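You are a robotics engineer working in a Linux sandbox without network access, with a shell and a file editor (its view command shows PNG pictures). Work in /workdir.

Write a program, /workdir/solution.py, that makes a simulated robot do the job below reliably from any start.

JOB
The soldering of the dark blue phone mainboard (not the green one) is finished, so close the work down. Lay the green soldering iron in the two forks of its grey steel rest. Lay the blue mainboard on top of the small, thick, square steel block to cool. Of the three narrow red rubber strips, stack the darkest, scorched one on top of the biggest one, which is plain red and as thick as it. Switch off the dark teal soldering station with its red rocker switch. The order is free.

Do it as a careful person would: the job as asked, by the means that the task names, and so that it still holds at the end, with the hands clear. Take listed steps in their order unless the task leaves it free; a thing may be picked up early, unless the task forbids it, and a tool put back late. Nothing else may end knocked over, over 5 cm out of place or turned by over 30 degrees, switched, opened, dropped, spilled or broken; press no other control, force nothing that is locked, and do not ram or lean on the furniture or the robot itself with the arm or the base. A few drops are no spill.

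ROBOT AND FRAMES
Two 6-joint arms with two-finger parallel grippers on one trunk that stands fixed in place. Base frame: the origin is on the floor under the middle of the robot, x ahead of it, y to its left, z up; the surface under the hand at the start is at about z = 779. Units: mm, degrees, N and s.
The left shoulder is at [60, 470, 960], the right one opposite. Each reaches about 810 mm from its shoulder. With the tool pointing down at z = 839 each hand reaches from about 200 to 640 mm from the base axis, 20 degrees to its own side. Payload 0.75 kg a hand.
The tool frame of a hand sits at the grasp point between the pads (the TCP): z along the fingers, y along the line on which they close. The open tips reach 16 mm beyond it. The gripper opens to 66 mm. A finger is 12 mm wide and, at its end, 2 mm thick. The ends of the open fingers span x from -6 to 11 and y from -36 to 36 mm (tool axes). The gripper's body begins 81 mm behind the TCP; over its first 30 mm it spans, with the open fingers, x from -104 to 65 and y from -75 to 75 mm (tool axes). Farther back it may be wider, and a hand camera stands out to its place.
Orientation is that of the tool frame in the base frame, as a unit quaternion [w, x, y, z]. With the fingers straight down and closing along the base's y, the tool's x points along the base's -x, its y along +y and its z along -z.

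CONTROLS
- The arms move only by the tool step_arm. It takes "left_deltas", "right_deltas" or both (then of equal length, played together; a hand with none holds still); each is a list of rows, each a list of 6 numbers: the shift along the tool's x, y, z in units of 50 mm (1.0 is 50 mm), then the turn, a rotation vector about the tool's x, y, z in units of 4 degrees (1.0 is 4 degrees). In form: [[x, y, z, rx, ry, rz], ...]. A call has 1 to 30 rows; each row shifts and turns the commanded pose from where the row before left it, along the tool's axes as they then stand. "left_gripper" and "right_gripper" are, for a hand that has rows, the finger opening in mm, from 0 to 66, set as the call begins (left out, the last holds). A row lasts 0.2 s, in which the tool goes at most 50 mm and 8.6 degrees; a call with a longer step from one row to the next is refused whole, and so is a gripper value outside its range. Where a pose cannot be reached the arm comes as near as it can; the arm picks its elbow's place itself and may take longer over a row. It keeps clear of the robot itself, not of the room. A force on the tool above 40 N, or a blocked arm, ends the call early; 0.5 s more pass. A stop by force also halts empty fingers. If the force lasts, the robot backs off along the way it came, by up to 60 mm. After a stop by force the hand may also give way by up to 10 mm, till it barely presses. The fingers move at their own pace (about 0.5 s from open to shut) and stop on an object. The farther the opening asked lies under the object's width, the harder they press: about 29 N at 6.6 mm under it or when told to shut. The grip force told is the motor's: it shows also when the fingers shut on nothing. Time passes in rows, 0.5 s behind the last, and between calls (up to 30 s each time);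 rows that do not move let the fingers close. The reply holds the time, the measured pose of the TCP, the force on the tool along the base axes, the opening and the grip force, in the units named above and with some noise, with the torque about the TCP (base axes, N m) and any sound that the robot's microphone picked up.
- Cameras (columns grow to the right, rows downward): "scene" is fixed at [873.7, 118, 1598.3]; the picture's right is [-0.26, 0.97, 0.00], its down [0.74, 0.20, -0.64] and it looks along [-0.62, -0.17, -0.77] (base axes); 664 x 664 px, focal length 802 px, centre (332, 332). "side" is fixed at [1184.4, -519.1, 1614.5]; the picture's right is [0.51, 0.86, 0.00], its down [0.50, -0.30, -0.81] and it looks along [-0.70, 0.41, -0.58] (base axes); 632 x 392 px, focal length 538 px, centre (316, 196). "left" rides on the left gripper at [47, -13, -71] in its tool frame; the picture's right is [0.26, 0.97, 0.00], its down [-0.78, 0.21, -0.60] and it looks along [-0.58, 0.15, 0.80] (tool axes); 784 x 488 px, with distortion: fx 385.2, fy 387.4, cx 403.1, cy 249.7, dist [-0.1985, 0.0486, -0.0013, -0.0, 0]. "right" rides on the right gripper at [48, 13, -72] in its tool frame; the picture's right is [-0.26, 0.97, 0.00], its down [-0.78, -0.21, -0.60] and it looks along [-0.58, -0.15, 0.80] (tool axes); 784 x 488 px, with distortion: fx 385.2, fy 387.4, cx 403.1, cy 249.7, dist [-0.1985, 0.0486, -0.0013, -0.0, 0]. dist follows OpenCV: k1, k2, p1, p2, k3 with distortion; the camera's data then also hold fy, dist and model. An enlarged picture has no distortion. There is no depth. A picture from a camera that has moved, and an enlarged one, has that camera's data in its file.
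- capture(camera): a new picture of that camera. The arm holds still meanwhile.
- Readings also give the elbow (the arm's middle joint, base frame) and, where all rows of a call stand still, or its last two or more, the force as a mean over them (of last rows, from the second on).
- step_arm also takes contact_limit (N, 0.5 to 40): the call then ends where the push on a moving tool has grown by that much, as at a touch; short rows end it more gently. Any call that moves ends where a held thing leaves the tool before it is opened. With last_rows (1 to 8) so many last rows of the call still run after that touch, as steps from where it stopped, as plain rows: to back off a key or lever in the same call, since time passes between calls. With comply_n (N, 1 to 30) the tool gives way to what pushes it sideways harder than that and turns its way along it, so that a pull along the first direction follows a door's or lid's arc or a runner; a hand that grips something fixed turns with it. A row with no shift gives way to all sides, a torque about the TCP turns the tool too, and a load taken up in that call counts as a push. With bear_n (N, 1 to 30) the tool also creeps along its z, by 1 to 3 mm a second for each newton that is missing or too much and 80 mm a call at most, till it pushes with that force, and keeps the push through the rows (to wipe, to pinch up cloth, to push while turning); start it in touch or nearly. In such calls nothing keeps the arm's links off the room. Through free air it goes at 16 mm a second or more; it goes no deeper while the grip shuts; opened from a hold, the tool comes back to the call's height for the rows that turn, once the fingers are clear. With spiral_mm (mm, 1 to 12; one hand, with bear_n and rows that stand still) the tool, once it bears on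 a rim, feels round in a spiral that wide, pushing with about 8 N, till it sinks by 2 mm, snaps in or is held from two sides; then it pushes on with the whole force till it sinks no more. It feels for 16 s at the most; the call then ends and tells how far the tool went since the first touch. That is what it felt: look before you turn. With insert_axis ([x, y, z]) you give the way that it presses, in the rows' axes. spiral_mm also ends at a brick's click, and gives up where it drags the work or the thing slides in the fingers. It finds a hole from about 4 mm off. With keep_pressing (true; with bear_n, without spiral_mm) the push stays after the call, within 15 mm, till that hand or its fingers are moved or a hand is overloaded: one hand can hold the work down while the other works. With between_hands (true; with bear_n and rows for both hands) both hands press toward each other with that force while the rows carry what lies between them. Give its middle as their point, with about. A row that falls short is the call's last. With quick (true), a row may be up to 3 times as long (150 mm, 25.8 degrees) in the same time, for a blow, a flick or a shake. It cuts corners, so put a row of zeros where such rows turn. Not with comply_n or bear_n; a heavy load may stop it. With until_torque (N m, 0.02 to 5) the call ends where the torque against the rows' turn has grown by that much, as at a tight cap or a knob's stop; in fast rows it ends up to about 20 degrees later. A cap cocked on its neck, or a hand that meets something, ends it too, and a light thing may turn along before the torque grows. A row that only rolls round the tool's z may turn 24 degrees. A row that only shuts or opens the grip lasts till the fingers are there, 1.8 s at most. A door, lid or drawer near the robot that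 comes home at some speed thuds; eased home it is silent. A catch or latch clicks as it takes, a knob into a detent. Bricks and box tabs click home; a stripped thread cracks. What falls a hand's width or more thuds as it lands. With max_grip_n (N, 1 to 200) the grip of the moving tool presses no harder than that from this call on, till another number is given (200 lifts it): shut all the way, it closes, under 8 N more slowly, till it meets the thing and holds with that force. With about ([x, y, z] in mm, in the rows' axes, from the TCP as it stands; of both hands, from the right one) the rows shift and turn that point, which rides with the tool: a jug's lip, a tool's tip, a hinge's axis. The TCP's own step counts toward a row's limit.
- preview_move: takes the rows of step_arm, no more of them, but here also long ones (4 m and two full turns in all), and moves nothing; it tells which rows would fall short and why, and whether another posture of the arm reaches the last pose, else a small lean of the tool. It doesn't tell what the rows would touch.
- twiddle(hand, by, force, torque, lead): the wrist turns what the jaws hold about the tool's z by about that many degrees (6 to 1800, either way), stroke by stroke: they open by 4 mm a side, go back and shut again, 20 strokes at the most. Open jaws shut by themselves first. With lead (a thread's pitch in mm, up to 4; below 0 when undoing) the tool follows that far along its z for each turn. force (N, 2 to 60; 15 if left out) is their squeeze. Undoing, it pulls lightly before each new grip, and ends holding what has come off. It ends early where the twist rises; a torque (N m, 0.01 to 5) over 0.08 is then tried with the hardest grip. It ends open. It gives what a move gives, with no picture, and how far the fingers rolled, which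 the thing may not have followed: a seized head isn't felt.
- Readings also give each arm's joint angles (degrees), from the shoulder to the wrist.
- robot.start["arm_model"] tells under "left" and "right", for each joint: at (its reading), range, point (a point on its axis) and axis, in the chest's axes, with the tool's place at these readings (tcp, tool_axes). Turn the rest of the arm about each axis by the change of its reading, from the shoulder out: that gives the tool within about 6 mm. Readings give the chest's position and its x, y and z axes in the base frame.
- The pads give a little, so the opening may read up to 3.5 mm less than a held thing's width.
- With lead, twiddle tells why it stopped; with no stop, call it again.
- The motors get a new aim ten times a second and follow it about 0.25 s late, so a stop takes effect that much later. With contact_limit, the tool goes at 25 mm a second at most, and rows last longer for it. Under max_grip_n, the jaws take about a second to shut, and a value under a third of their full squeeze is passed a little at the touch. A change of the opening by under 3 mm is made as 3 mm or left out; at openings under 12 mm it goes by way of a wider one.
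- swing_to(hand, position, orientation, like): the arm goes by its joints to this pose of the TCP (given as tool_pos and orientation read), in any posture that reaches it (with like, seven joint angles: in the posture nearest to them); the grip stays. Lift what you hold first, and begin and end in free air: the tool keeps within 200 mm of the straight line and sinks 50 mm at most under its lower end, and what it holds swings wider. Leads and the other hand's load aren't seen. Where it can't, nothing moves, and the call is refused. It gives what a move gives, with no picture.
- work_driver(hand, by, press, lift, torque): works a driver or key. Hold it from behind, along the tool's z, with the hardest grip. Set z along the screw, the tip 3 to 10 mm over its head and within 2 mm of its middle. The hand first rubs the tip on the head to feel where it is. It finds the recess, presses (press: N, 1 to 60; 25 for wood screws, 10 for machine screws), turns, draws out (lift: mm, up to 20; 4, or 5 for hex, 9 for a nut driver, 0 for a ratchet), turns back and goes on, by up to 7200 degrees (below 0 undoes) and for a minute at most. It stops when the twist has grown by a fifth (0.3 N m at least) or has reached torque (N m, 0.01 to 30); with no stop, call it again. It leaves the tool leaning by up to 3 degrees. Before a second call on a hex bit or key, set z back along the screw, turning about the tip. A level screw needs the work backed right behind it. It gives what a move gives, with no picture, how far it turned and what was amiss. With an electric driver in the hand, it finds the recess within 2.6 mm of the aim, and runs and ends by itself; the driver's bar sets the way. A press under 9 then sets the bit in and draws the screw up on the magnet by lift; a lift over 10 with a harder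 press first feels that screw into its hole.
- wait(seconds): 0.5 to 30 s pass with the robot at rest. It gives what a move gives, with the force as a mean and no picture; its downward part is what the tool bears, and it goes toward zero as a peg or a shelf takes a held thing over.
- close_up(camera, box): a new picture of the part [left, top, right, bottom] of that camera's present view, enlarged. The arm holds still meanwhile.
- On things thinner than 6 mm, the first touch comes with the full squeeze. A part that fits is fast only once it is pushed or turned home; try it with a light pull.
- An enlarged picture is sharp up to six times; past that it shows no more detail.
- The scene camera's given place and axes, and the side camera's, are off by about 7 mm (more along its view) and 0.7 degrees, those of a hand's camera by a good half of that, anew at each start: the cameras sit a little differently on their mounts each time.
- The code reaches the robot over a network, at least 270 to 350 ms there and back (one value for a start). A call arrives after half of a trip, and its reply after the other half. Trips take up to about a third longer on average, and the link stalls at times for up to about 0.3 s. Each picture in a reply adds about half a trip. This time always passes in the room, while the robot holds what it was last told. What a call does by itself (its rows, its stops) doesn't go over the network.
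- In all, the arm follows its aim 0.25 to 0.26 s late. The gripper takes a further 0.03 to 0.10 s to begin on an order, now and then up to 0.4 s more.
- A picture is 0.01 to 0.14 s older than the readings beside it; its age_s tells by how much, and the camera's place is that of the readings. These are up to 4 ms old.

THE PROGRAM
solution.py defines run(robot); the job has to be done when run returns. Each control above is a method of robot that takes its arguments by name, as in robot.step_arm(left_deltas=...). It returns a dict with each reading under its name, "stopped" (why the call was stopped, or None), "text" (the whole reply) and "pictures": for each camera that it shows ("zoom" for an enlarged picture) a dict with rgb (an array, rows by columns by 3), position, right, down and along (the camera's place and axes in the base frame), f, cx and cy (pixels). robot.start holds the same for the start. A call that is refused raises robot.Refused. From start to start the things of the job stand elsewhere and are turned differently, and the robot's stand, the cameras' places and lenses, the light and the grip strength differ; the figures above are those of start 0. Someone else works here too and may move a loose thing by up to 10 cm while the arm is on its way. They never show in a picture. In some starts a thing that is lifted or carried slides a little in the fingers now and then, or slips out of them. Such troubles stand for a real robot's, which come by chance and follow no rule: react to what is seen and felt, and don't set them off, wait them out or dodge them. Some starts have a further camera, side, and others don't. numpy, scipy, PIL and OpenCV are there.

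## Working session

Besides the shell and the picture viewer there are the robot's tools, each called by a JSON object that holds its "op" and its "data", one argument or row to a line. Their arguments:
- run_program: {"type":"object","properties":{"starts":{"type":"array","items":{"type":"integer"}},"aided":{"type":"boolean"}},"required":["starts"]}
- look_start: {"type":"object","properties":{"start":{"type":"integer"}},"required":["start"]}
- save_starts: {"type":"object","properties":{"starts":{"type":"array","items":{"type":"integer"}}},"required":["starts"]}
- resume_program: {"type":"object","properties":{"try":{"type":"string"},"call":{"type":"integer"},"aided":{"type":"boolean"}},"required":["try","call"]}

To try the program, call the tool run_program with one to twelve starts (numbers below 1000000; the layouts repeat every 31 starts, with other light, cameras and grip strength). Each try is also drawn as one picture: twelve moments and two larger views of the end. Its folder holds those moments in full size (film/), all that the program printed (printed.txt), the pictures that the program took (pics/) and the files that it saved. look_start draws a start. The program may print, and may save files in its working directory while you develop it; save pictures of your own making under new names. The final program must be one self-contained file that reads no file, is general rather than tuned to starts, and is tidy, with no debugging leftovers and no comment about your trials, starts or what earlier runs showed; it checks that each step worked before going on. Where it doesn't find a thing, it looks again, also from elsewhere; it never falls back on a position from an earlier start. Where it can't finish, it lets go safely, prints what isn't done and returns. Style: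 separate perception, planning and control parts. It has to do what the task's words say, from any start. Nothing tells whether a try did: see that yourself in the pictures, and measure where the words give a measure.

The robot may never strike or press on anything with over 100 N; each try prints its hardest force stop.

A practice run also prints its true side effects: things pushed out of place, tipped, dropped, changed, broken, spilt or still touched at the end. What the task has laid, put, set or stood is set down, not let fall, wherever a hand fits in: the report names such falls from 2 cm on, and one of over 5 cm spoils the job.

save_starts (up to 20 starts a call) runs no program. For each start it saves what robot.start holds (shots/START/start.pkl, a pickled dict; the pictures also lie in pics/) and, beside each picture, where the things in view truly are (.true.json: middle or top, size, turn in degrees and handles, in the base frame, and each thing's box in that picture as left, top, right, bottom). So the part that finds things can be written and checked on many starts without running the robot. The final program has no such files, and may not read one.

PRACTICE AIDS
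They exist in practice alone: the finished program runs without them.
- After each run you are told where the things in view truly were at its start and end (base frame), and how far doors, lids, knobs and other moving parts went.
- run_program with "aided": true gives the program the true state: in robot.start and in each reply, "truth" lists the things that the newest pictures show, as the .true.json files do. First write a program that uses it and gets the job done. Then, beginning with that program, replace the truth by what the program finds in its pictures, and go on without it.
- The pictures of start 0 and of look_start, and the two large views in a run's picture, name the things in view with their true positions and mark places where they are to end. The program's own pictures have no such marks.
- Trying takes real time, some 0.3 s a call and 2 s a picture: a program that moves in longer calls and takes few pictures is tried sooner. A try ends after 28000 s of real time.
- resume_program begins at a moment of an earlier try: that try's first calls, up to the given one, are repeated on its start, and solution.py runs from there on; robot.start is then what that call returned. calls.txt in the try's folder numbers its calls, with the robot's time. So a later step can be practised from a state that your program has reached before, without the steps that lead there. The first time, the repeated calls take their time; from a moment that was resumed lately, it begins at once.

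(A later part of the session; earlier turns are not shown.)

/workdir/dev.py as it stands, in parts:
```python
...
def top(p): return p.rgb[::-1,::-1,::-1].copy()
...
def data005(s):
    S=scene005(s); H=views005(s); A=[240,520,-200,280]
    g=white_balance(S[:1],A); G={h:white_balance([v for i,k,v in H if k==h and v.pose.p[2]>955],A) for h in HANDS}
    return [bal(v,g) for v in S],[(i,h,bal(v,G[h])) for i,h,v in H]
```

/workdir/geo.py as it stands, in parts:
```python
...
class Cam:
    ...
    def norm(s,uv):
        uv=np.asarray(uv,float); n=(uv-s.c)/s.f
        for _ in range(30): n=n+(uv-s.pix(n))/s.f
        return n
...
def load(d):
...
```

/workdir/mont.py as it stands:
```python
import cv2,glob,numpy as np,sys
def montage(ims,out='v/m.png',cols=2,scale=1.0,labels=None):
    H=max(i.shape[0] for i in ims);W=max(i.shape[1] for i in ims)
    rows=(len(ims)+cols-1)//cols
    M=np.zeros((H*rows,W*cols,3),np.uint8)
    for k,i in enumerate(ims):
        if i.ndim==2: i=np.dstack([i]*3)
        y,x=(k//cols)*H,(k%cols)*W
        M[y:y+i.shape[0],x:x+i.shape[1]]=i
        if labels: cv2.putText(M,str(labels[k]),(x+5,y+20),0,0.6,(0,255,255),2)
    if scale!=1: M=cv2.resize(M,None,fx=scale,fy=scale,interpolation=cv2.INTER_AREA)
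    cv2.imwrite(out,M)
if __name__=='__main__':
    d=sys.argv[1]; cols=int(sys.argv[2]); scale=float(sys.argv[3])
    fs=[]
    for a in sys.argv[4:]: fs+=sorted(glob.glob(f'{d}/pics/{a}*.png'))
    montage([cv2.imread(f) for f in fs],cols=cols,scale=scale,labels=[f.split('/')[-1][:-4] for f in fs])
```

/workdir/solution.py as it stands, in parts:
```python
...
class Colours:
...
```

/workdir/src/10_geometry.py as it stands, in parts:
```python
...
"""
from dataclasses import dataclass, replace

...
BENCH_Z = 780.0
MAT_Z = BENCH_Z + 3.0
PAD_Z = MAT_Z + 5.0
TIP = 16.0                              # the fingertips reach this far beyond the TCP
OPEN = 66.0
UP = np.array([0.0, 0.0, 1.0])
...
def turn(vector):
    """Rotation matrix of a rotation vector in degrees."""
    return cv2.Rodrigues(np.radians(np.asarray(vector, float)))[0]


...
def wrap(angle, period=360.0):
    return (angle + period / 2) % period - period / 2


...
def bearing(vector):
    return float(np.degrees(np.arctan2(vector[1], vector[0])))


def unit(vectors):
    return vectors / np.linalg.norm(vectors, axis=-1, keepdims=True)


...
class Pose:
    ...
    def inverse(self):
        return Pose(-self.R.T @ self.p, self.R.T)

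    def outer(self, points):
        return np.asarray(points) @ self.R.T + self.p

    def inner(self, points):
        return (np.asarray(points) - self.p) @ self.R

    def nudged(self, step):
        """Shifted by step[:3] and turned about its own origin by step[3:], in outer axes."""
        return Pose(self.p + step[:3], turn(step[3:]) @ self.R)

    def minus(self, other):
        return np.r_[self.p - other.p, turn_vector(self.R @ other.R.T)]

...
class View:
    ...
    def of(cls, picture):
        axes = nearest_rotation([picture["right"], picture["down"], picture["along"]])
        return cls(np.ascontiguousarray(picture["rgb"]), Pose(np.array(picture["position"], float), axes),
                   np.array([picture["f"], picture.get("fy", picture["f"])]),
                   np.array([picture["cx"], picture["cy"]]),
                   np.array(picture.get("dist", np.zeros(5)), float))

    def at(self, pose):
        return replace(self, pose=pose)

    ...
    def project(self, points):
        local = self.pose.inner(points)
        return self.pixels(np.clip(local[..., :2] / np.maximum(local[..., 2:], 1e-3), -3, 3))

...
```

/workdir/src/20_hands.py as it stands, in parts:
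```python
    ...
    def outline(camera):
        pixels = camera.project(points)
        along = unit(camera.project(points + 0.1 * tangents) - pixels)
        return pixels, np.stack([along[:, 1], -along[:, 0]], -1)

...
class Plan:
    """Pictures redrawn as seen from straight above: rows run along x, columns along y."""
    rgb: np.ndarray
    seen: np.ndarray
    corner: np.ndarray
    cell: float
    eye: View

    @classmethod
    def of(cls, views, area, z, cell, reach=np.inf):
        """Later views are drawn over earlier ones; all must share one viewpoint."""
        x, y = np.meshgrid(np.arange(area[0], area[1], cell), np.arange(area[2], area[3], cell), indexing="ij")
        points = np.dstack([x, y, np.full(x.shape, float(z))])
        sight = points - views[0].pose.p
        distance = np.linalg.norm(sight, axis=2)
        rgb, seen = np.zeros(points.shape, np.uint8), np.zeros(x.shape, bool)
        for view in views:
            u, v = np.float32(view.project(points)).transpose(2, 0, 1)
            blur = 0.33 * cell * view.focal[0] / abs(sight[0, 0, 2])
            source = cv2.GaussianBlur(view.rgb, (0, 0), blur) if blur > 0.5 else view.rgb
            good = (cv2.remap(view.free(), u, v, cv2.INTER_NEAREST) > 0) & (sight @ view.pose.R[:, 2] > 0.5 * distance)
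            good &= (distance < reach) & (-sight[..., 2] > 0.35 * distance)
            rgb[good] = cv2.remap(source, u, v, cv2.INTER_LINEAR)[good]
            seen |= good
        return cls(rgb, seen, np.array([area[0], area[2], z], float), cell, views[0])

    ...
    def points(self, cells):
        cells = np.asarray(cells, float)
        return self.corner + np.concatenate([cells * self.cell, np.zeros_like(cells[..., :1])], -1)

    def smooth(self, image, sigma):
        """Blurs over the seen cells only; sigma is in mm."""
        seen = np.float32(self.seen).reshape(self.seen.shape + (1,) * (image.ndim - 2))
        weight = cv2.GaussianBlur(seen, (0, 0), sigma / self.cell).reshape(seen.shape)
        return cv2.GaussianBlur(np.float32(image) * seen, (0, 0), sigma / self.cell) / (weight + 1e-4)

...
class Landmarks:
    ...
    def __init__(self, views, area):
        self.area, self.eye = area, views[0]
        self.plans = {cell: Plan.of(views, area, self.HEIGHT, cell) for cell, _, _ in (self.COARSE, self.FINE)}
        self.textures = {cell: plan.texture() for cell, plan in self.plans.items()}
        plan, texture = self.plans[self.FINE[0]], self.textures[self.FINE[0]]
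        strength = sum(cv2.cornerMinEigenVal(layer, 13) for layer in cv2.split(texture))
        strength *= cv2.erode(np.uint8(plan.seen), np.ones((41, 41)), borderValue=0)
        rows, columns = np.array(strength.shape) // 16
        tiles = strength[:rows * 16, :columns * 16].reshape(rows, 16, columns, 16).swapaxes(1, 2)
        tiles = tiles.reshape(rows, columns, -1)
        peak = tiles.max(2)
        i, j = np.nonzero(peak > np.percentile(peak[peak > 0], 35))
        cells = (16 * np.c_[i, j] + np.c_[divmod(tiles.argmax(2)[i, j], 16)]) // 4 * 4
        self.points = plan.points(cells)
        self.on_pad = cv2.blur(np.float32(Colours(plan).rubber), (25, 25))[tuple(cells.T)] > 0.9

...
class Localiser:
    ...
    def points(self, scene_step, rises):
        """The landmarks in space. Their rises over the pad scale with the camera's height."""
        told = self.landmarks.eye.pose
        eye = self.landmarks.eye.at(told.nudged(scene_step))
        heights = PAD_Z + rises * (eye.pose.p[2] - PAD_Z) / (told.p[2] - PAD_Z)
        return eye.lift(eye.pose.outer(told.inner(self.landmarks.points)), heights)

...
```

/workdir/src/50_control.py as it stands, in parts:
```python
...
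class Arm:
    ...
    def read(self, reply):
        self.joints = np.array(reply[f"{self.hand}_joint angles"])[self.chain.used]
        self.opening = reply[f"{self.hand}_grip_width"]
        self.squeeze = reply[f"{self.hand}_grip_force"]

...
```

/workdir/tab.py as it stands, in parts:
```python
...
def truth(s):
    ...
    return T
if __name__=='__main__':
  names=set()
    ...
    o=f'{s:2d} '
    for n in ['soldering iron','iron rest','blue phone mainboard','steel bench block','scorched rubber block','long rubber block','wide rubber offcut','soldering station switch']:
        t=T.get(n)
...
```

```bash
cd /workdir && cat > src/30_things.py <<'E'


# ======================================================================================
# Perception: where the things are
# ======================================================================================

def tones(rgb):
    """Brightness, redness and blueness on a log scale, so that shade changes only the first."""
    red, green, blue = np.moveaxis(np.log(np.float32(rgb) + 8), -1, 0)
    return np.stack([(red + green + blue) / 3, red - green, blue - green], -1)


def reddish(rgb):
    _, red, blue = np.moveaxis(tones(rgb), -1, 0)
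    return (red > 0.25) & (red < 1.15) & (blue < 0.03) & (blue > -0.6 * red - 0.05)


def white_balance(views):
    """The gains that give the red pad its usual colour in the pictures of one camera."""
    plans = [Plan.of([view], WORK_AREA, PAD_Z, 2.0) for view in views]
    pad = np.concatenate([plan.rgb[reddish(plan.rgb)] for plan in plans])
    return np.array([140, 72, 59]) / np.median(pad, 0) if len(pad) > 500 else np.ones(3)


@dataclass(frozen=True)
class Material:
    """The ranges of the three tones and of the fine grain, in balanced pictures."""
    light: tuple = (0, 9)
    red: tuple = (-9, 9)
    blue: tuple = (-9, 9)
    grain: tuple = (-9, 9)

    def share(self, plan):
        """How well each cell of a plan with 1 mm cells matches, from 0 to 1."""
        sharp = tones(plan.rgb)
        layers = *cv2.split(plan.smooth(sharp, 1.2)), np.sqrt(np.abs(cv2.cornerMinEigenVal(sharp[..., 0], 7)))
        share = np.float32(plan.seen)
        for layer, (low, high), slack in zip(layers, astuple(self), (0.25, 0.05, 0.05, 0.025)):
            share *= np.clip(1 + np.minimum(layer - low, high - layer) / slack, 0, 1)
        return share


def pieces(start, end):
    """The middle part of an edge, cut into short pieces."""
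    start, end = np.array(start, float), np.array(end, float)
    count = int(np.clip(round(np.linalg.norm(end - start) / 15), 1, 5))
    stops = np.linspace(start + 0.1 * (end - start), end - 0.1 * (end - start), count + 1)
    return list(zip(stops, stops[1:]))


@dataclass(frozen=True)
class Box:
    """A kind of thing. Its frame has x along its length and the origin in the middle of its top."""
    name: str
    length: float
    width: float
    depth: float                        # from the origin down to where it rests
    base: float                         # the height on which to expect it
    material: Material
    surround: Material = None

    def rim(self):
        corners = np.array([[1, 1, 0], [-1, 1, 0], [-1, -1, 0], [1, -1, 0]]) * [self.length / 2, self.width / 2, 0]
        return list(zip(corners, np.roll(corners, -1, 0)))

    def edges(self, eye):
        """The edges that show from `eye`; the first four are the outline."""
        drop = self.depth * UP
        return self.rim() + [(a - drop, b - drop) for a, b in self.rim()
                             if self.depth > 4.5 and unit(eye - a) @ unit(a + b) > 0.2]


class Rod(Box):
    """A round handle, with the origin on its axis."""

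    def edges(self, eye):
        axis = np.array([1.0, 0, 0])
        across = unit(np.cross(eye, axis))
        sides, ends = [], []
        for sign in (-1, 1):
            side, end = sign * self.width / 2 * across, sign * self.length / 2 * axis
            end = end + 4 * np.cross(across, axis) * np.clip(3 * sign * unit(eye - end)[0], -1, 1) * -1
            sides.append((side - 0.35 * self.length * axis, side + 0.35 * self.length * axis))
            ends.append((end - 3 * across, end + 3 * across))
        return sides + ends


class Rest(Box):
    """A plate with two forks on it."""
    FORK_X, FORK_BED, FORK_TOP = 40.0, 20.0, 36.0

    def edges(self, eye):
        edges = self.rim()
        for x in (-self.FORK_X, self.FORK_X):
            for face in (x - 2, x + 2):
                edges.append(([face, -12, self.FORK_BED], [face, 12, self.FORK_BED]))
            near = x + 2 * np.sign(eye[0] - x)
            edges += [([near, s * 16.5, self.FORK_BED], [near, s * 22, self.FORK_TOP - 1]) for s in (-1, 1)]
        return edges


IRON = Rod("soldering iron", 125, 13.5, 7, PAD_Z, Material(red=(-9, -0.2), blue=(-9, -0.18)))
REST = Rest("iron rest", 130, 50, 4, BENCH_Z, Material((4.05, 5.1), (-0.06, 0.025), (-0.02, 0.08), (0, 0.04)))
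BOARD = Box("blue mainboard", 60, 41, 2, PAD_Z, Material((3.8, 5), (-0.16, 0.06), (-0.02, 0.16), (0.055, 9)))
BLOCK = Box("steel block", 39, 39, 20, MAT_Z, Material((4.6, 9), (-0.04, 0.06), (-0.07, 0.04), (0, 0.035)))
SCORCHED = Box("scorched strip", 98, 26.5, 8, PAD_Z, Material(red=(0.28, 0.5), blue=(-0.15, -0.06)))
PLAIN = Box("biggest strip", 104, 28, 7, MAT_Z, Material(red=(0.53, 0.63), blue=(-0.145, -0.06)))
ROCKER = Box("station's rocker", 20, 13, 4, BENCH_Z + 49, Material(red=(0.45, 9), blue=(-0.07, 0.2)),
             surround=Material((3.7, 5), (-0.3, -0.07), (-0.04, 0.14)))


@dataclass
class Thing:
    kind: Box
    pose: Pose
    score: float = 0.0                  # how well its edges and its colour match, from 0 to 1
    shown: float = 0.0                  # the share of it that is in view

    @property
    def yaw(self):
        return bearing(self.pose.R[:, 0])

    @property
    def tilt(self):
        return float(np.degrees(np.arccos(min(1.0, self.pose.R[2, 2]))))

    def patch(self, views, length, width, x=0.0, z=0.0, cell=1.0):
        """The pictures redrawn in the thing's own axes."""
        local = [view.at(self.pose.inverse() @ view.pose) for view in views]
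        return Plan.of(local, [x - length / 2, x + length / 2, -width / 2, width / 2], z, cell)


def candidates(kind, plan, count):
    """The poses at which a rectangle of the kind's size has its colour inside and edges all round."""
    share = np.where(plan.seen, kind.material.share(plan), 0.3)
    sure = np.float32(cv2.erode(np.uint8(plan.seen), np.ones((5, 5))))
    layers = [np.float32(layer[::2, ::2]) for layer in
              (cv2.blur(share, (3, 3)), plan.smooth(tones(plan.rgb), 1.3), sure)]
    length, width = round(kind.length / 2), round(kind.width / 2)
    size = np.array(layers[0].shape[::-1])
    span = int(np.hypot(*size))
    found = []
    for yaw in np.arange(0, 90 if length == width else 180, 5.0):
        warp = cv2.getRotationMatrix2D(tuple(size / 2), -yaw, 1.0)
        warp[:, 2] += (span - size) / 2
        inside, image, seen = (cv2.warpAffine(layer, warp, (span, span)) for layer in layers)
        score = cv2.blur(inside, (width, length)) ** 2
        for axis, window, half in ((1, (1, length), kind.width / 4), (0, (width, 1), kind.length / 4)):
            step = (np.roll(image, 1, axis) - np.roll(image, -1, axis)) * seen[..., None]
            strength = np.linalg.norm(cv2.blur(step, window), axis=2)
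            edge = strength / (strength + 0.1) + 0.4 * (1 - cv2.blur(seen, window))
            edge = np.sqrt(np.abs(cv2.dilate(edge, np.ones((3, 3)))))
            score *= np.roll(edge, round(half), axis) * np.roll(edge, -round(half), axis)
        peaks = np.argwhere((score == cv2.dilate(score, np.ones((9, 9)))) & (score > 0.03))
        cells = np.c_[peaks[:, ::-1], np.ones(len(peaks))] @ cv2.invertAffineTransform(warp).T
        found += zip(score[tuple(peaks.T)], plan.points(2 * cells[:, ::-1]), [yaw] * len(peaks))
    chosen = []
    for _, point, yaw in sorted(found, key=lambda peak: -peak[0]):
        if len(chosen) < count and all(np.linalg.norm(point - other.p) > 0.4 * kind.width for other in chosen):
            chosen.append(Pose(point, turn(yaw * UP)))
    return chosen


class EdgeScan:
    """The steps in colour that the pictures show across each piece of a thing's edges."""
    STRIDE, SAMPLES = 0.25, 14

    def __init__(self, kind, pose, views, span):
        self.offsets = np.arange(-span, span + 0.1, self.STRIDE)
        scans = [self.scan(kind, pose, view) for view in views]
        self.sides, self.motion, self.crests, self.free = (np.concatenate(part) for part in zip(*scans))

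    def scan(self, kind, pose, view):
        eye = view.pose.p
        edges = [pieces(*edge) for edge in kind.edges(pose.inner(eye))]
        sides = np.repeat(np.arange(len(edges)), [len(edge) for edge in edges])
        ends = pose.outer(np.concatenate(edges))
        middles = ends.mean(1)
        across = unit(np.cross(ends[:, 1] - ends[:, 0], middles - eye))
        motion = np.c_[across, np.radians(np.cross(middles - pose.p, across))]
        along = np.linspace(ends[:, 0], ends[:, 1], self.SAMPLES, axis=1)
        pixels = view.project(along[:, None] + self.offsets[:, None, None] * across[:, None, None])
        u, v = np.float32(pixels).reshape(-1, self.SAMPLES, 2).transpose(2, 0, 1)
        shape = pixels.shape[:3]
        free = cv2.remap(view.free(), u, v, cv2.INTER_NEAREST).reshape(shape).mean(2) > 0.9
        free = minimum_filter1d(free, 7, axis=1)
        profile = tones(cv2.remap(view.rgb, u, v, cv2.INTER_LINEAR)).reshape(shape + (3,)).mean(2) * [1, 1.5, 1]
        blur = max(0.45, 0.8 * np.linalg.norm(pose.p - eye) / view.focal[0]) / self.STRIDE
        strength = 2.5 * blur * np.linalg.norm(gaussian_filter1d(profile, blur, axis=1, order=1), axis=2)
        crest = (strength == maximum_filter1d(strength, 3, axis=1)) & free
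        seen = free.any(1)
        return sides[seen], motion[seen], (crest * strength ** 2 / (strength ** 2 + 0.1 ** 2))[seen], free[seen]

    def evidence(self, steps, softness):
        """For each step of the thing's pose and each piece: how well an edge shows, and if it could."""
        nearness = np.exp(-0.5 * ((self.offsets[:, None] - self.offsets) / softness) ** 2)
        table = (self.crests[:, None] * nearness).max(2)
        index = np.rint((steps @ self.motion.T - self.offsets[0]) / self.STRIDE).astype(int)
        where = np.arange(len(table)), np.clip(index, 0, len(self.offsets) - 1)
        return table[where] * (index == where[1]), self.free[where]


def refit(thing, views, spread):
    """Lays the thing's edges on the pictures'. `spread` is how far its pose may be off, in its own axes."""
    random = np.random.default_rng(0)
    kind, pose, spread = thing.kind, thing.pose, np.array(spread, float)
    axes = np.kron(np.eye(2), pose.R)
    for width, stages in ((1.0, (2.0, 1.3, 0.9)), (0.25, (0.9, 0.6))):
        scan = EdgeScan(kind, pose, views, 5 + width * 3 * spread[:3].max())
        steps = (random.normal(size=(10000, 6)) * width * spread) @ axes.T
        for softness in stages:
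            evidence, free = scan.evidence(steps, softness)
            stray = ((steps + pose.minus(thing.pose)) @ axes / np.maximum(spread, 1e-6)) ** 2
            best = steps[np.argsort(0.15 * stray.sum(1) - np.where(free, evidence, 0.35).sum(1))[:60]]
            jitter = random.multivariate_normal(np.zeros(6), np.cov(best.T), 2000)
            steps = np.r_[best, best[random.integers(60, size=2000)] + 0.6 * jitter]
        pose = pose.nudged(best[0])
    evidence, free = (table[0] for table in scan.evidence(best[:1], 1.2))
    sides = [evidence[free & (scan.sides == side)] for side in range(4)]
    worst = min([side.mean() for side in sides if len(side)], default=0.0)
    thing = Thing(kind, pose)
    colour, thing.shown = colour_match(thing, views)
    thing.score = evidence[free].sum() / max(free.sum(), 1) * (0.4 + 0.6 * worst) * colour
    thing.dbg = (evidence[free].sum() / max(free.sum(), 1), worst, colour)
    return thing


def colour_match(thing, views):
    """How well the thing's top and what is round it have their colours, and how much of the top shows."""
    kind = thing.kind
    plan = thing.patch(views, kind.length + 20, kind.width + 20)
    x, y = np.abs(plan.points(np.moveaxis(np.indices(plan.seen.shape), 0, -1))[..., :2]).transpose(2, 0, 1)
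    margin = np.minimum(kind.length / 2 - x, kind.width / 2 - y)
    match = 1.0
    for material, region in ((kind.material, margin > 2), (kind.surround, margin < -5)):
        if material is not None:
            match *= material.share(plan)[region].sum() / max(plan.seen[region].sum(), 1)
    return match, plan.seen[margin > 0].mean()


def find(kind, views, area=WORK_AREA, base=None):
    """The best match for a kind of thing in pictures taken from one place, or None."""
    plan = Plan.of(views, area, (kind.base if base is None else base) + kind.depth, 1.0)
    things = [refit(Thing(kind, pose), views, [2.5, 2.5, 2, 0, 0, 2]) for pose in candidates(kind, plan, 6)]
    return max((thing for thing in things if thing.shown > 0.6), key=lambda thing: thing.score, default=None)
E
python3 - <<'E'
s=open('/workdir/src/10_geometry.py').read()
s=s.replace("from dataclasses import dataclass, replace","from dataclasses import astuple, dataclass, replace")
s=s.replace("TIP = 16.0 ","WORK_AREA = (200, 700, -350, 350)       # the part of the bench within reach: x from, to, y from, to\nTIP = 16.0 ")
open('/workdir/src/10_geometry.py','w').write(s)
s=open('/workdir/src/20_hands.py').read()
s=s.replace('''        """Later views are drawn over earlier ones; all must share one viewpoint."""''','''        """Later views are drawn over earlier ones."""''')
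s=s.replace('''        sight = points - views[0].pose.p
        distance = np.linalg.norm(sight, axis=2)
        rgb, seen''','''        rgb, seen''')
s=s.replace('''        for view in views:
            u, v = np.float32(view.project(points)).transpose(2, 0, 1)
''','''        for view in views:
            sight = points - view.pose.p
            distance = np.linalg.norm(sight, axis=2)
            u, v = np.float32(view.project(points)).transpose(2, 0, 1)
''')
s=s.replace("    cell: float\n    eye: View\n","    cell: float\n").replace("float), cell, views[0])","float), cell)")
s=s.replace("np.float32(Colours(plan).rubber)","np.float32(reddish(plan.rgb))")
open('/workdir/src/20_hands.py','w').write(s)
s=open('/workdir/dev.py').read()
s=s.replace("white_balance(S[:1],A)","white_balance(S[:1])").replace(">955],A)",">955])")
open('/workdir/dev.py','w').write(s)
E
cat > tdet.py <<'E'
import sys
exec(open('dev.py').read())
from tab import truth
from collections import defaultdict
TRUE={IRON:((315.5,-25.5,795),79),REST:((347,-155,784),90),BOARD:((324,135,790),90),BLOCK:((331,217,803),0),SCORCHED:((360.5,125,796),90),PLAIN:((418,225,790),-3.5),ROCKER:((606,-118,833),0)}
def draw(im,t,v,c=(0,255,255)):
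    for a,b in t.kind.edges(t.pose.inner(v.pose.p)):
        cv2.polylines(im,[np.int32(v.project(t.pose.outer(np.linspace(a,b,8)))*16)],False,c,1,cv2.LINE_AA,4)
if __name__=='__main__':
  T=defaultdict(list);F=defaultdict(list)
  for s in [int(a) for a in sys.argv[1].split(',')]:
    o=np.r_[np.array(truth(s)['soldering iron']['centre'][:2])-[321,3],0]+{0:[2,-1,0],1:[-2,0,0],2:[0,0,0],7:[7,1,0],16:[-5,1,0],27:[4,-1,0]}[s]
    S,H=data005(s)
    for tag,vs in [('S',S)]+[(i,[v]) for i,h,v in H if i in (9,15,23,29,31,37,41,51,57)]:
      for k,(c,yaw) in TRUE.items():
        plan=Plan.of(vs,WORK_AREA,k.base+k.depth,1.0); hit=None
        for n,p in enumerate(candidates(k,plan,6)):
            t=refit(Thing(k,p),vs,[2.5,2.5,2,0,0,2]); d=t.pose.p-c-o
            if t.shown<0.6: continue
            if np.hypot(*d[:2])<8 and abs(wrap(t.yaw-yaw,90 if k is BLOCK else 180))<10:
                if hit is None or t.score>hit[0]: hit=(t.score,s,tag,n,np.round(t.dbg,2).tolist(),d.round().astype(int).tolist(),round(t.shown,2))
            else: F[k].append((round(t.score,2),s,tag,np.round(t.dbg,2).tolist(),d.round().astype(int).tolist()))
        if hit: T[k].append((round(hit[0],2),)+hit[1:])
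        elif colour_match(Thing(k,Pose(c+o,turn(yaw*UP))),vs)[1]>0.85: T[k].append((0,s,tag,'missed'))
  pickle.dump(({k.name:v for k,v in T.items()},{k.name:v for k,v in F.items()}),open(sys.argv[2],'wb'))
E
cat > tdet.sh <<'E'
cd /workdir; export OMP_NUM_THREADS=1 OPENBLAS_NUM_THREADS=1
python3 tdet.py 0,1,2 v/a.pkl & python3 tdet.py 7,16,27 v/b.pkl; wait
python3 - <<'P'
import pickle,numpy as np,re
A,B=[pickle.load(open(f'v/{x}.pkl','rb')) for x in 'ab']
c=lambda t:re.sub(r'np.float\d+\(([^)]*)\)',r'\1',str(t))
for k in A[0]:
    T=sorted(A[0][k]+B[0].get(k,[]),key=lambda t:t[0]); F=sorted(A[1].get(k,[])+B[1].get(k,[]),key=lambda t:-t[0])
    print(k,len(T),'median',np.median([t[0] for t in T]),'rank max',max(t[3] for t in T if t[0]>0))
    for t in T[:4]: print('   T',c(t))
    for t in F[:3]: print('   F',c(t))
P
E
time sh tdet.sh
```

```text
soldering iron 40 median 0.395 rank max 1
   T (0, 2, 15, 'missed')
   T (0.24, 0, 23, 0, [0.55, 0.11, 0.95], [-3, 4, -1], 1.0)
   T (0.29, 1, 15, 0, [0.6, 0.14, 0.98], [4, 7, 0], 1.0)
   T (0.3, 1, 23, 0, [0.6, 0.17, 0.99], [3, 5, -2], 0.99)
   F (0.52, 0, 41, [0.85, 0.76, 0.72], [-17, -50, 1])
   F (0.51, 2, 37, [0.85, 0.7, 0.73], [5, 32, -2])
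   F (0.46, 16, 9, [0.75, 0.48, 0.88], [6, 24, -1])
iron rest 29 median 0.47 rank max 2
   T (0, 7, 41, 'missed')
   T (0.21, 7, 51, 0, [0.67, 0.37, 0.5], [1, 0, -2], 0.76)
   T (0.23, 7, 'S', 2, [0.64, 0.09, 0.81], [-1, 1, -2], 1.0)
   T (0.24, 1, 41, 0, [0.71, 0.08, 0.76], [3, -6, -4], 1.0)
   F (0.73, 0, 15, [0.87, 0.93, 0.87], [-4, -21, 0])
   F (0.46, 7, 23, [0.6, 0.96, 0.78], [0, -13, -1])
   F (0.45, 0, 15, [0.62, 0.93, 0.77], [-3, 14, 0])
blue mainboard 32 median 0.59 rank max 3
   T (0.31, 1, 23, 1, [0.82, 0.58, 0.5], [0, 1, -1], 1.0)
   T (0.32, 27, 23, 3, [0.85, 0.66, 0.48], [0, 0, -1], 1.0)
   T (0.36, 0, 15, 0, [0.83, 0.61, 0.57], [0, 1, -2], 1.0)
   T (0.39, 27, 'S', 0, [0.83, 0.7, 0.57], [-6, 1, 2], 1.0)
   F (0.5, 2, 57, [0.8, 0.68, 0.78], [55, 197, 0])
   F (0.47, 1, 37, [0.76, 0.54, 0.85], [46, 190, 1])
   F (0.42, 7, 15, [0.88, 0.87, 0.51], [60, -234, -1])
steel block 24 median 0.77 rank max 2
   T (0.49, 7, 15, 0, [0.72, 0.5, 0.98], [0, -2, 0], 1.0)
   T (0.5, 0, 15, 1, [0.76, 0.46, 0.98], [-1, -5, 1], 1.0)
   T (0.56, 1, 37, 0, [0.84, 0.5, 0.95], [2, -1, 4], 1.0)
   T (0.59, 1, 15, 0, [0.8, 0.66, 0.93], [-1, -7, 2], 0.99)
   F (0.4, 2, 29, [0.72, 0.33, 0.91], [401, -389, -2])
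   F (0.4, 2, 31, [0.78, 0.28, 0.91], [396, -387, 3])
   F (0.38, 16, 29, [0.75, 0.28, 0.9], [403, -386, -1])
scorched strip 35 median 0.68 rank max 0
   T (0.56, 1, 23, 0, [0.81, 0.57, 0.92], [1, 2, 0], 1.0)
   T (0.58, 0, 15, 0, [0.8, 0.6, 0.95], [0, 0, 0], 1.0)
   T (0.59, 16, 'S', 0, [0.79, 0.63, 0.96], [-1, 0, 0], 1.0)
   T (0.6, 1, 'S', 0, [0.81, 0.63, 0.95], [2, 0, -2], 1.0)
   F (0.33, 2, 23, [0.92, 0.87, 0.39], [31, -189, -1])
   F (0.32, 2, 41, [0.71, 0.74, 0.54], [32, -172, -2])
   F (0.32, 27, 23, [0.9, 0.82, 0.4], [31, -190, 0])
biggest strip 31 median 0.78 rank max 0
   T (0.35, 0, 15, 0, [0.7, 0.7, 0.62], [-2, -4, 1], 1.0)
   T (0.37, 27, 15, 0, [0.81, 0.55, 0.63], [-3, -1, 2], 1.0)
   T (0.38, 1, 23, 0, [0.73, 0.67, 0.64], [-3, 0, 1], 0.92)
   T (0.42, 7, 'S', 0, [0.72, 0.41, 0.91], [0, -1, 2], 1.0)
   F (0.83, 1, 57, [0.98, 0.98, 0.86], [11, 0, 2])
   F (0.41, 0, 37, [0.82, 0.37, 0.8], [13, -2, 4])
   F (0.39, 2, 37, [0.83, 0.3, 0.81], [13, -1, 3])
station's rocker 20 median 0.7 rank max 0
   T (0, 27, 31, 'missed')
   T (0.37, 16, 9, 0, [0.79, 0.17, 0.93], [0, 2, 0], 1.0)
   T (0.42, 1, 9, 0, [0.8, 0.25, 0.95], [0, 2, 1], 1.0)
   T (0.45, 2, 'S', 0, [0.74, 0.37, 0.97], [1, 1, 0], 1.0)
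   F (0.73, 2, 9, [0.99, 0.99, 0.73], [-8, -4, 1])
   F (0.67, 16, 31, [0.86, 0.67, 0.97], [5, -9, -2])
   F (0.64, 16, 29, [0.97, 0.93, 0.69], [-4, 3, 1])
real	2m12.904s
user	4m21.735s
sys	0m1.687s
```

```bash
cd /workdir && cat > tview.py <<'E'
import sys
exec(open('tdet.py').read().split("if __name__")[0])
ims=[];lab=[];C={}
for a in sys.argv[1:]:
    s,i,k=a.split(':'); s=int(s); k=globals()[k]
    if s not in C: C[s]=data005(s)
    S,H=C[s]; vs=S if i=='S' else [v for j,h,v in H if j==int(i)]
    t=find(k,vs); v=vs[-1] if i!='S' else min(S[1:],key=lambda v:np.abs(v.project(t.pose.p)-332).max())
    u=v.project(t.pose.p); r=max(40,0.75*k.length*v.focal[0]/np.linalg.norm(t.pose.p-v.pose.p)); z=200/r
    v2=replace(v,rgb=cv2.warpAffine(v.rgb,np.array([[z,0,200-z*u[0]],[0,z,200-z*u[1]]]),(400,400)),focal=v.focal*z,centre=(v.centre-u)*z+200)
    im=v2.rgb[...,::-1].copy(); draw(im,t,v2); ims.append(im); lab.append(f'{a} {t.score:.2f}')
montage(ims,cols=4,labels=lab)
E
python3 tview.py 2:15:IRON 0:41:IRON 2:S:IRON 16:9:IRON 0:15:REST 7:23:REST 1:57:PLAIN 0:37:PLAIN 2:57:BOARD 27:S:BOARD 27:31:ROCKER 16:31:ROCKER
```

```text
(no output)
```

View /workdir/v/m.png

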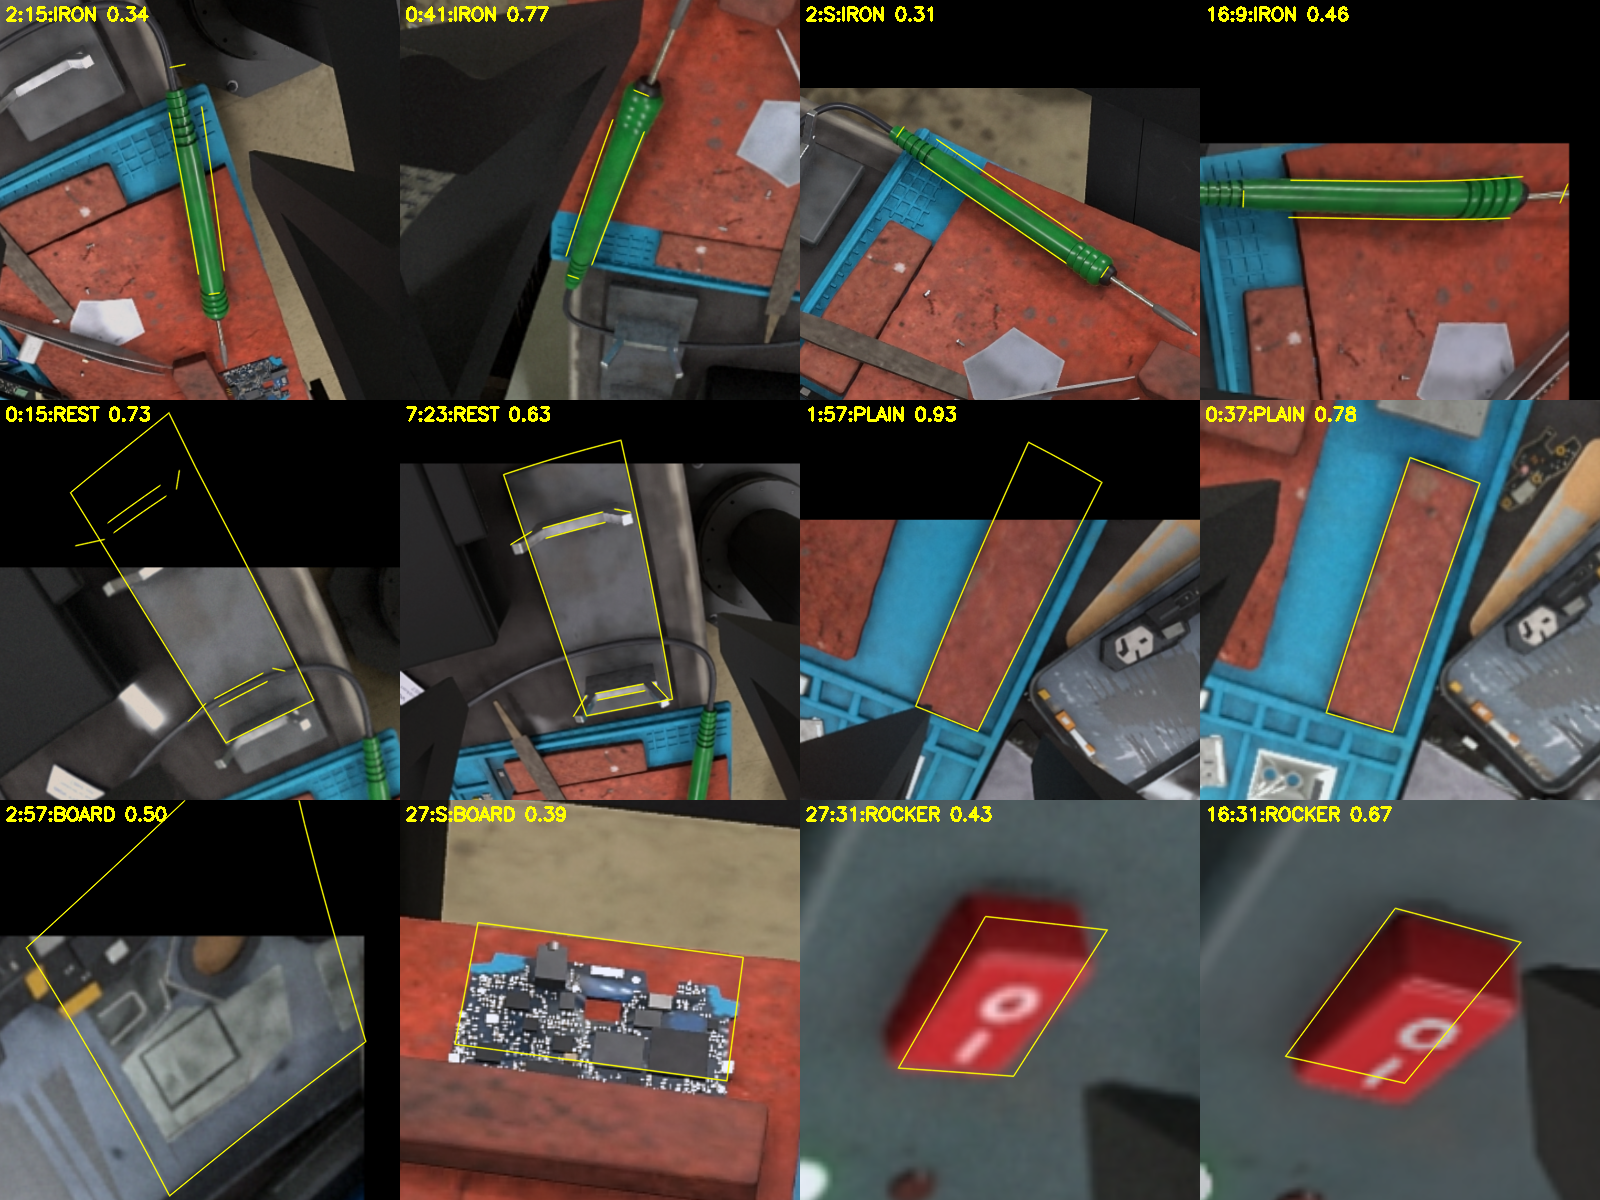

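```bash
cd /workdir && python3 - <<'E'
s=open('src/30_things.py').read()
s=s.replace('''    def share(self, plan):
        """How well each cell of a plan with 1 mm cells matches, from 0 to 1."""
        sharp = tones(plan.rgb)
        layers = *cv2.split(plan.smooth(sharp, 1.2)), np.sqrt(np.abs(cv2.cornerMinEigenVal(sharp[..., 0], 7)))
        share = np.float32(plan.seen)
        for layer, (low, high), slack in zip(layers, astuple(self), (0.25, 0.05, 0.05, 0.025)):
            share *= np.clip(1 + np.minimum(layer - low, high - layer) / slack, 0, 1)
        return share
''','''    def match(self, layers):
        """How well the tones, and the grain if given, fit these ranges, from 0 to 1."""
        return np.prod([np.clip(1 + np.minimum(layer - low, high - layer) / slack, 0, 1) for layer, (low, high), slack
                        in zip(layers, astuple(self), (0.25, 0.05, 0.05, 0.025))], 0)

    def share(self, plan):
        """The match of each cell of a plan with 1 mm cells."""
        sharp = tones(plan.rgb)
        grain = np.sqrt(np.abs(cv2.cornerMinEigenVal(sharp[..., 0], 7)))
        return self.match([*cv2.split(plan.smooth(sharp, 1.2)), grain]) * plan.seen
''')
s=s.replace('''        across = unit(np.cross(ends[:, 1] - ends[:, 0], middles - eye))
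''','''        across = unit(np.cross(ends[:, 1] - ends[:, 0], middles - eye))
        across *= np.where(across @ (pose.p - eye) > 0, -1, 1)[:, None]
''')
s=s.replace('''.mean(2) * [1, 1.5, 1]
''','''.mean(2)
''')
s=s.replace('''np.linalg.norm(gaussian_filter1d(profile, blur, axis=1, order=1), axis=2)
        crest = (strength == maximum_filter1d(strength, 3, axis=1)) & free
        seen = free.any(1)
        return sides[seen], motion[seen], (crest * strength ** 2 / (strength ** 2 + 0.1 ** 2))[seen], free[seen]
''','''np.linalg.norm(gaussian_filter1d(profile, blur, axis=1, order=1) * [1, 1.5, 1], axis=2)
        crests = (strength == maximum_filter1d(strength, 3, axis=1)) * free * strength ** 2 / (strength ** 2 + 0.01)
        inside = kind.material.match(np.moveaxis(profile, -1, 0))
        leaving = np.clip(-20 * gaussian_filter1d(inside, 8, axis=1, order=1, mode="nearest") / 0.8, 0, 1)
        crests *= np.where(sides[:, None] < 4, kind.trust + (1 - kind.trust) * leaving, 1)
        seen = free.any(1)
        return sides[seen], motion[seen], crests[seen], free[seen]
''')
s=s.replace('''    surround: Material = None
''','''    surround: Material = None
    trust: float = 0.75                 # the weight of an edge at which the material does not end
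''')
s=s.replace('''125, 13.5, 7, PAD_Z, Material(red=(-9, -0.2), blue=(-9, -0.18)))''','''125, 13, 7, PAD_Z, Material(red=(-9, -0.2), blue=(-9, -0.18)), trust=0.1)''')
s=s.replace('''(-0.02, 0.16), (0.055, 9)))''','''(-0.02, 0.16), (0.055, 9)),
            surround=Material(grain=(0, 0.05)), trust=0.4)''')
s=s.replace("end = end + 4 * np.cross(across, axis) * np.clip(3 * sign * unit(eye - end)[0], -1, 1) * -1","end = end - 4 * np.cross(axis, across) * np.clip(3 * sign * unit(eye - end)[0], -1, 1)")
open('src/30_things.py','w').write(s)
E
sed -i 's/if t.shown<0.6: continue/if t.shown<0.85: continue/; s/\[1\]>0.85: T/[1]>0.95: T/' tdet.py; sh tdet.sh; python3 tview.py 2:15:IRON 0:41:IRON 2:S:IRON 16:9:IRON 1:17:IRON 0:23:IRON 7:S:IRON 27:S:IRON 2:57:BOARD 27:S:BOARD 0:49:BOARD 1:S:BOARD
```

```text
soldering iron 36 median 0.385 rank max 5
   T (0.32, 0, 23, 0, [0.64, 0.19, 0.98], [-2, 6, 1], 1.0)
   T (0.32, 2, 51, 0, [0.61, 0.22, 0.99], [-2, 0, 1], 1.0)
   T (0.32, 7, 51, 0, [0.74, 0.08, 0.96], [2, 1, -4], 1.0)
   T (0.32, 16, 51, 0, [0.69, 0.11, 0.99], [0, -4, 1], 1.0)
   F (0.8, 7, 15, [0.87, 0.86, 1.0], [2, 9, -4])
   F (0.44, 0, 23, [0.66, 0.46, 0.97], [0, 12, -2])
   F (0.33, 16, 23, [0.73, 0.09, 0.99], [2, 16, -5])
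iron rest 24 median 0.525 rank max 2
   T (0, 7, 41, 'missed')
   T (0.23, 1, 41, 0, [0.69, 0.07, 0.76], [3, -7, -4], 1.0)
   T (0.23, 7, 'S', 2, [0.61, 0.12, 0.81], [-2, 2, -4], 1.0)
   T (0.23, 16, 41, 2, [0.67, 0.09, 0.75], [2, 1, 1], 1.0)
   F (0.37, 7, 23, [0.57, 0.74, 0.77], [0, -14, 0])
   F (0.36, 0, 15, [0.57, 0.71, 0.77], [-3, 14, 0])
   F (0.31, 1, 'S', [0.69, 0.27, 0.79], [6, -8, -5])
blue mainboard 28 median 0.36 rank max 3
   T (0.21, 1, 23, 1, [0.69, 0.33, 0.5], [0, 0, -1], 1.0)
   T (0.23, 27, 'S', 0, [0.67, 0.17, 0.68], [-3, 0, 0], 1.0)
   T (0.24, 0, 15, 0, [0.7, 0.34, 0.58], [0, 0, -1], 1.0)
   T (0.24, 27, 23, 3, [0.73, 0.47, 0.48], [-1, -1, -1], 1.0)
   F (0.15, 7, 37, [0.66, 0.12, 0.49], [56, 175, 0])
   F (0.14, 0, 'S', [0.57, 0.25, 0.46], [59, 174, 0])
   F (0.14, 0, 51, [0.72, 0.4, 0.31], [112, 140, -3])
steel block 24 median 0.745 rank max 2
   T (0.5, 0, 15, 1, [0.76, 0.45, 0.98], [-1, -6, 1], 1.0)
   T (0.53, 7, 15, 0, [0.73, 0.56, 0.98], [0, -3, 1], 1.0)
   T (0.57, 1, 15, 0, [0.77, 0.66, 0.93], [0, -6, 2], 1.0)
   T (0.61, 1, 37, 0, [0.87, 0.58, 0.95], [1, -1, 5], 1.0)
   F (0.38, 2, 29, [0.69, 0.32, 0.91], [401, -389, -1])
   F (0.38, 16, 29, [0.72, 0.31, 0.91], [403, -386, -1])
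   F (0.36, 27, 29, [0.68, 0.3, 0.91], [395, -390, 2])
scorched strip 30 median 0.65 rank max 0
   T (0.55, 0, 15, 0, [0.78, 0.56, 0.95], [0, 0, 0], 1.0)
   T (0.55, 1, 23, 0, [0.79, 0.57, 0.93], [1, 2, -1], 1.0)
   T (0.55, 16, 'S', 0, [0.77, 0.57, 0.96], [-1, 0, -1], 1.0)
   T (0.56, 7, 'S', 0, [0.79, 0.69, 0.87], [1, -2, 4], 1.0)
   F (0.28, 0, 23, [0.79, 0.52, 0.49], [29, -195, 0])
   F (0.28, 2, 41, [0.64, 0.7, 0.54], [32, -172, -1])
   F (0.27, 0, 15, [0.82, 0.71, 0.4], [28, -187, 1])
biggest strip 25 median 0.64 rank max 0
   T (0.26, 0, 15, 0, [0.56, 0.52, 0.63], [-2, -5, 1], 1.0)
   T (0.33, 1, 23, 0, [0.64, 0.65, 0.66], [-3, 0, 1], 0.93)
   T (0.39, 7, 'S', 0, [0.68, 0.39, 0.91], [0, -1, 3], 1.0)
   T (0.42, 27, 15, 0, [0.69, 0.73, 0.72], [-3, -3, 1], 1.0)
   F (0.64, 1, 57, [0.89, 0.74, 0.86], [11, 0, 2])
   F (0.33, 2, 37, [0.72, 0.28, 0.81], [13, -1, 3])
   F (0.31, 7, 57, [0.6, 0.58, 0.69], [21, 1, 0])
station's rocker 20 median 0.675 rank max 0
   T (0, 27, 31, 'missed')
   T (0.37, 16, 9, 0, [0.79, 0.17, 0.93], [0, 2, 0], 1.0)
   T (0.4, 2, 'S', 0, [0.7, 0.32, 0.96], [0, 1, 0], 1.0)
   T (0.42, 1, 9, 0, [0.8, 0.25, 0.95], [0, 2, 1], 1.0)
   F (0.61, 16, 31, [0.81, 0.61, 0.98], [4, -9, -1])
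   F (0.61, 27, 31, [0.83, 0.58, 0.99], [-5, 6, 1])
   F (0.5, 16, 29, [0.89, 0.7, 0.69], [-4, 3, 1])
```

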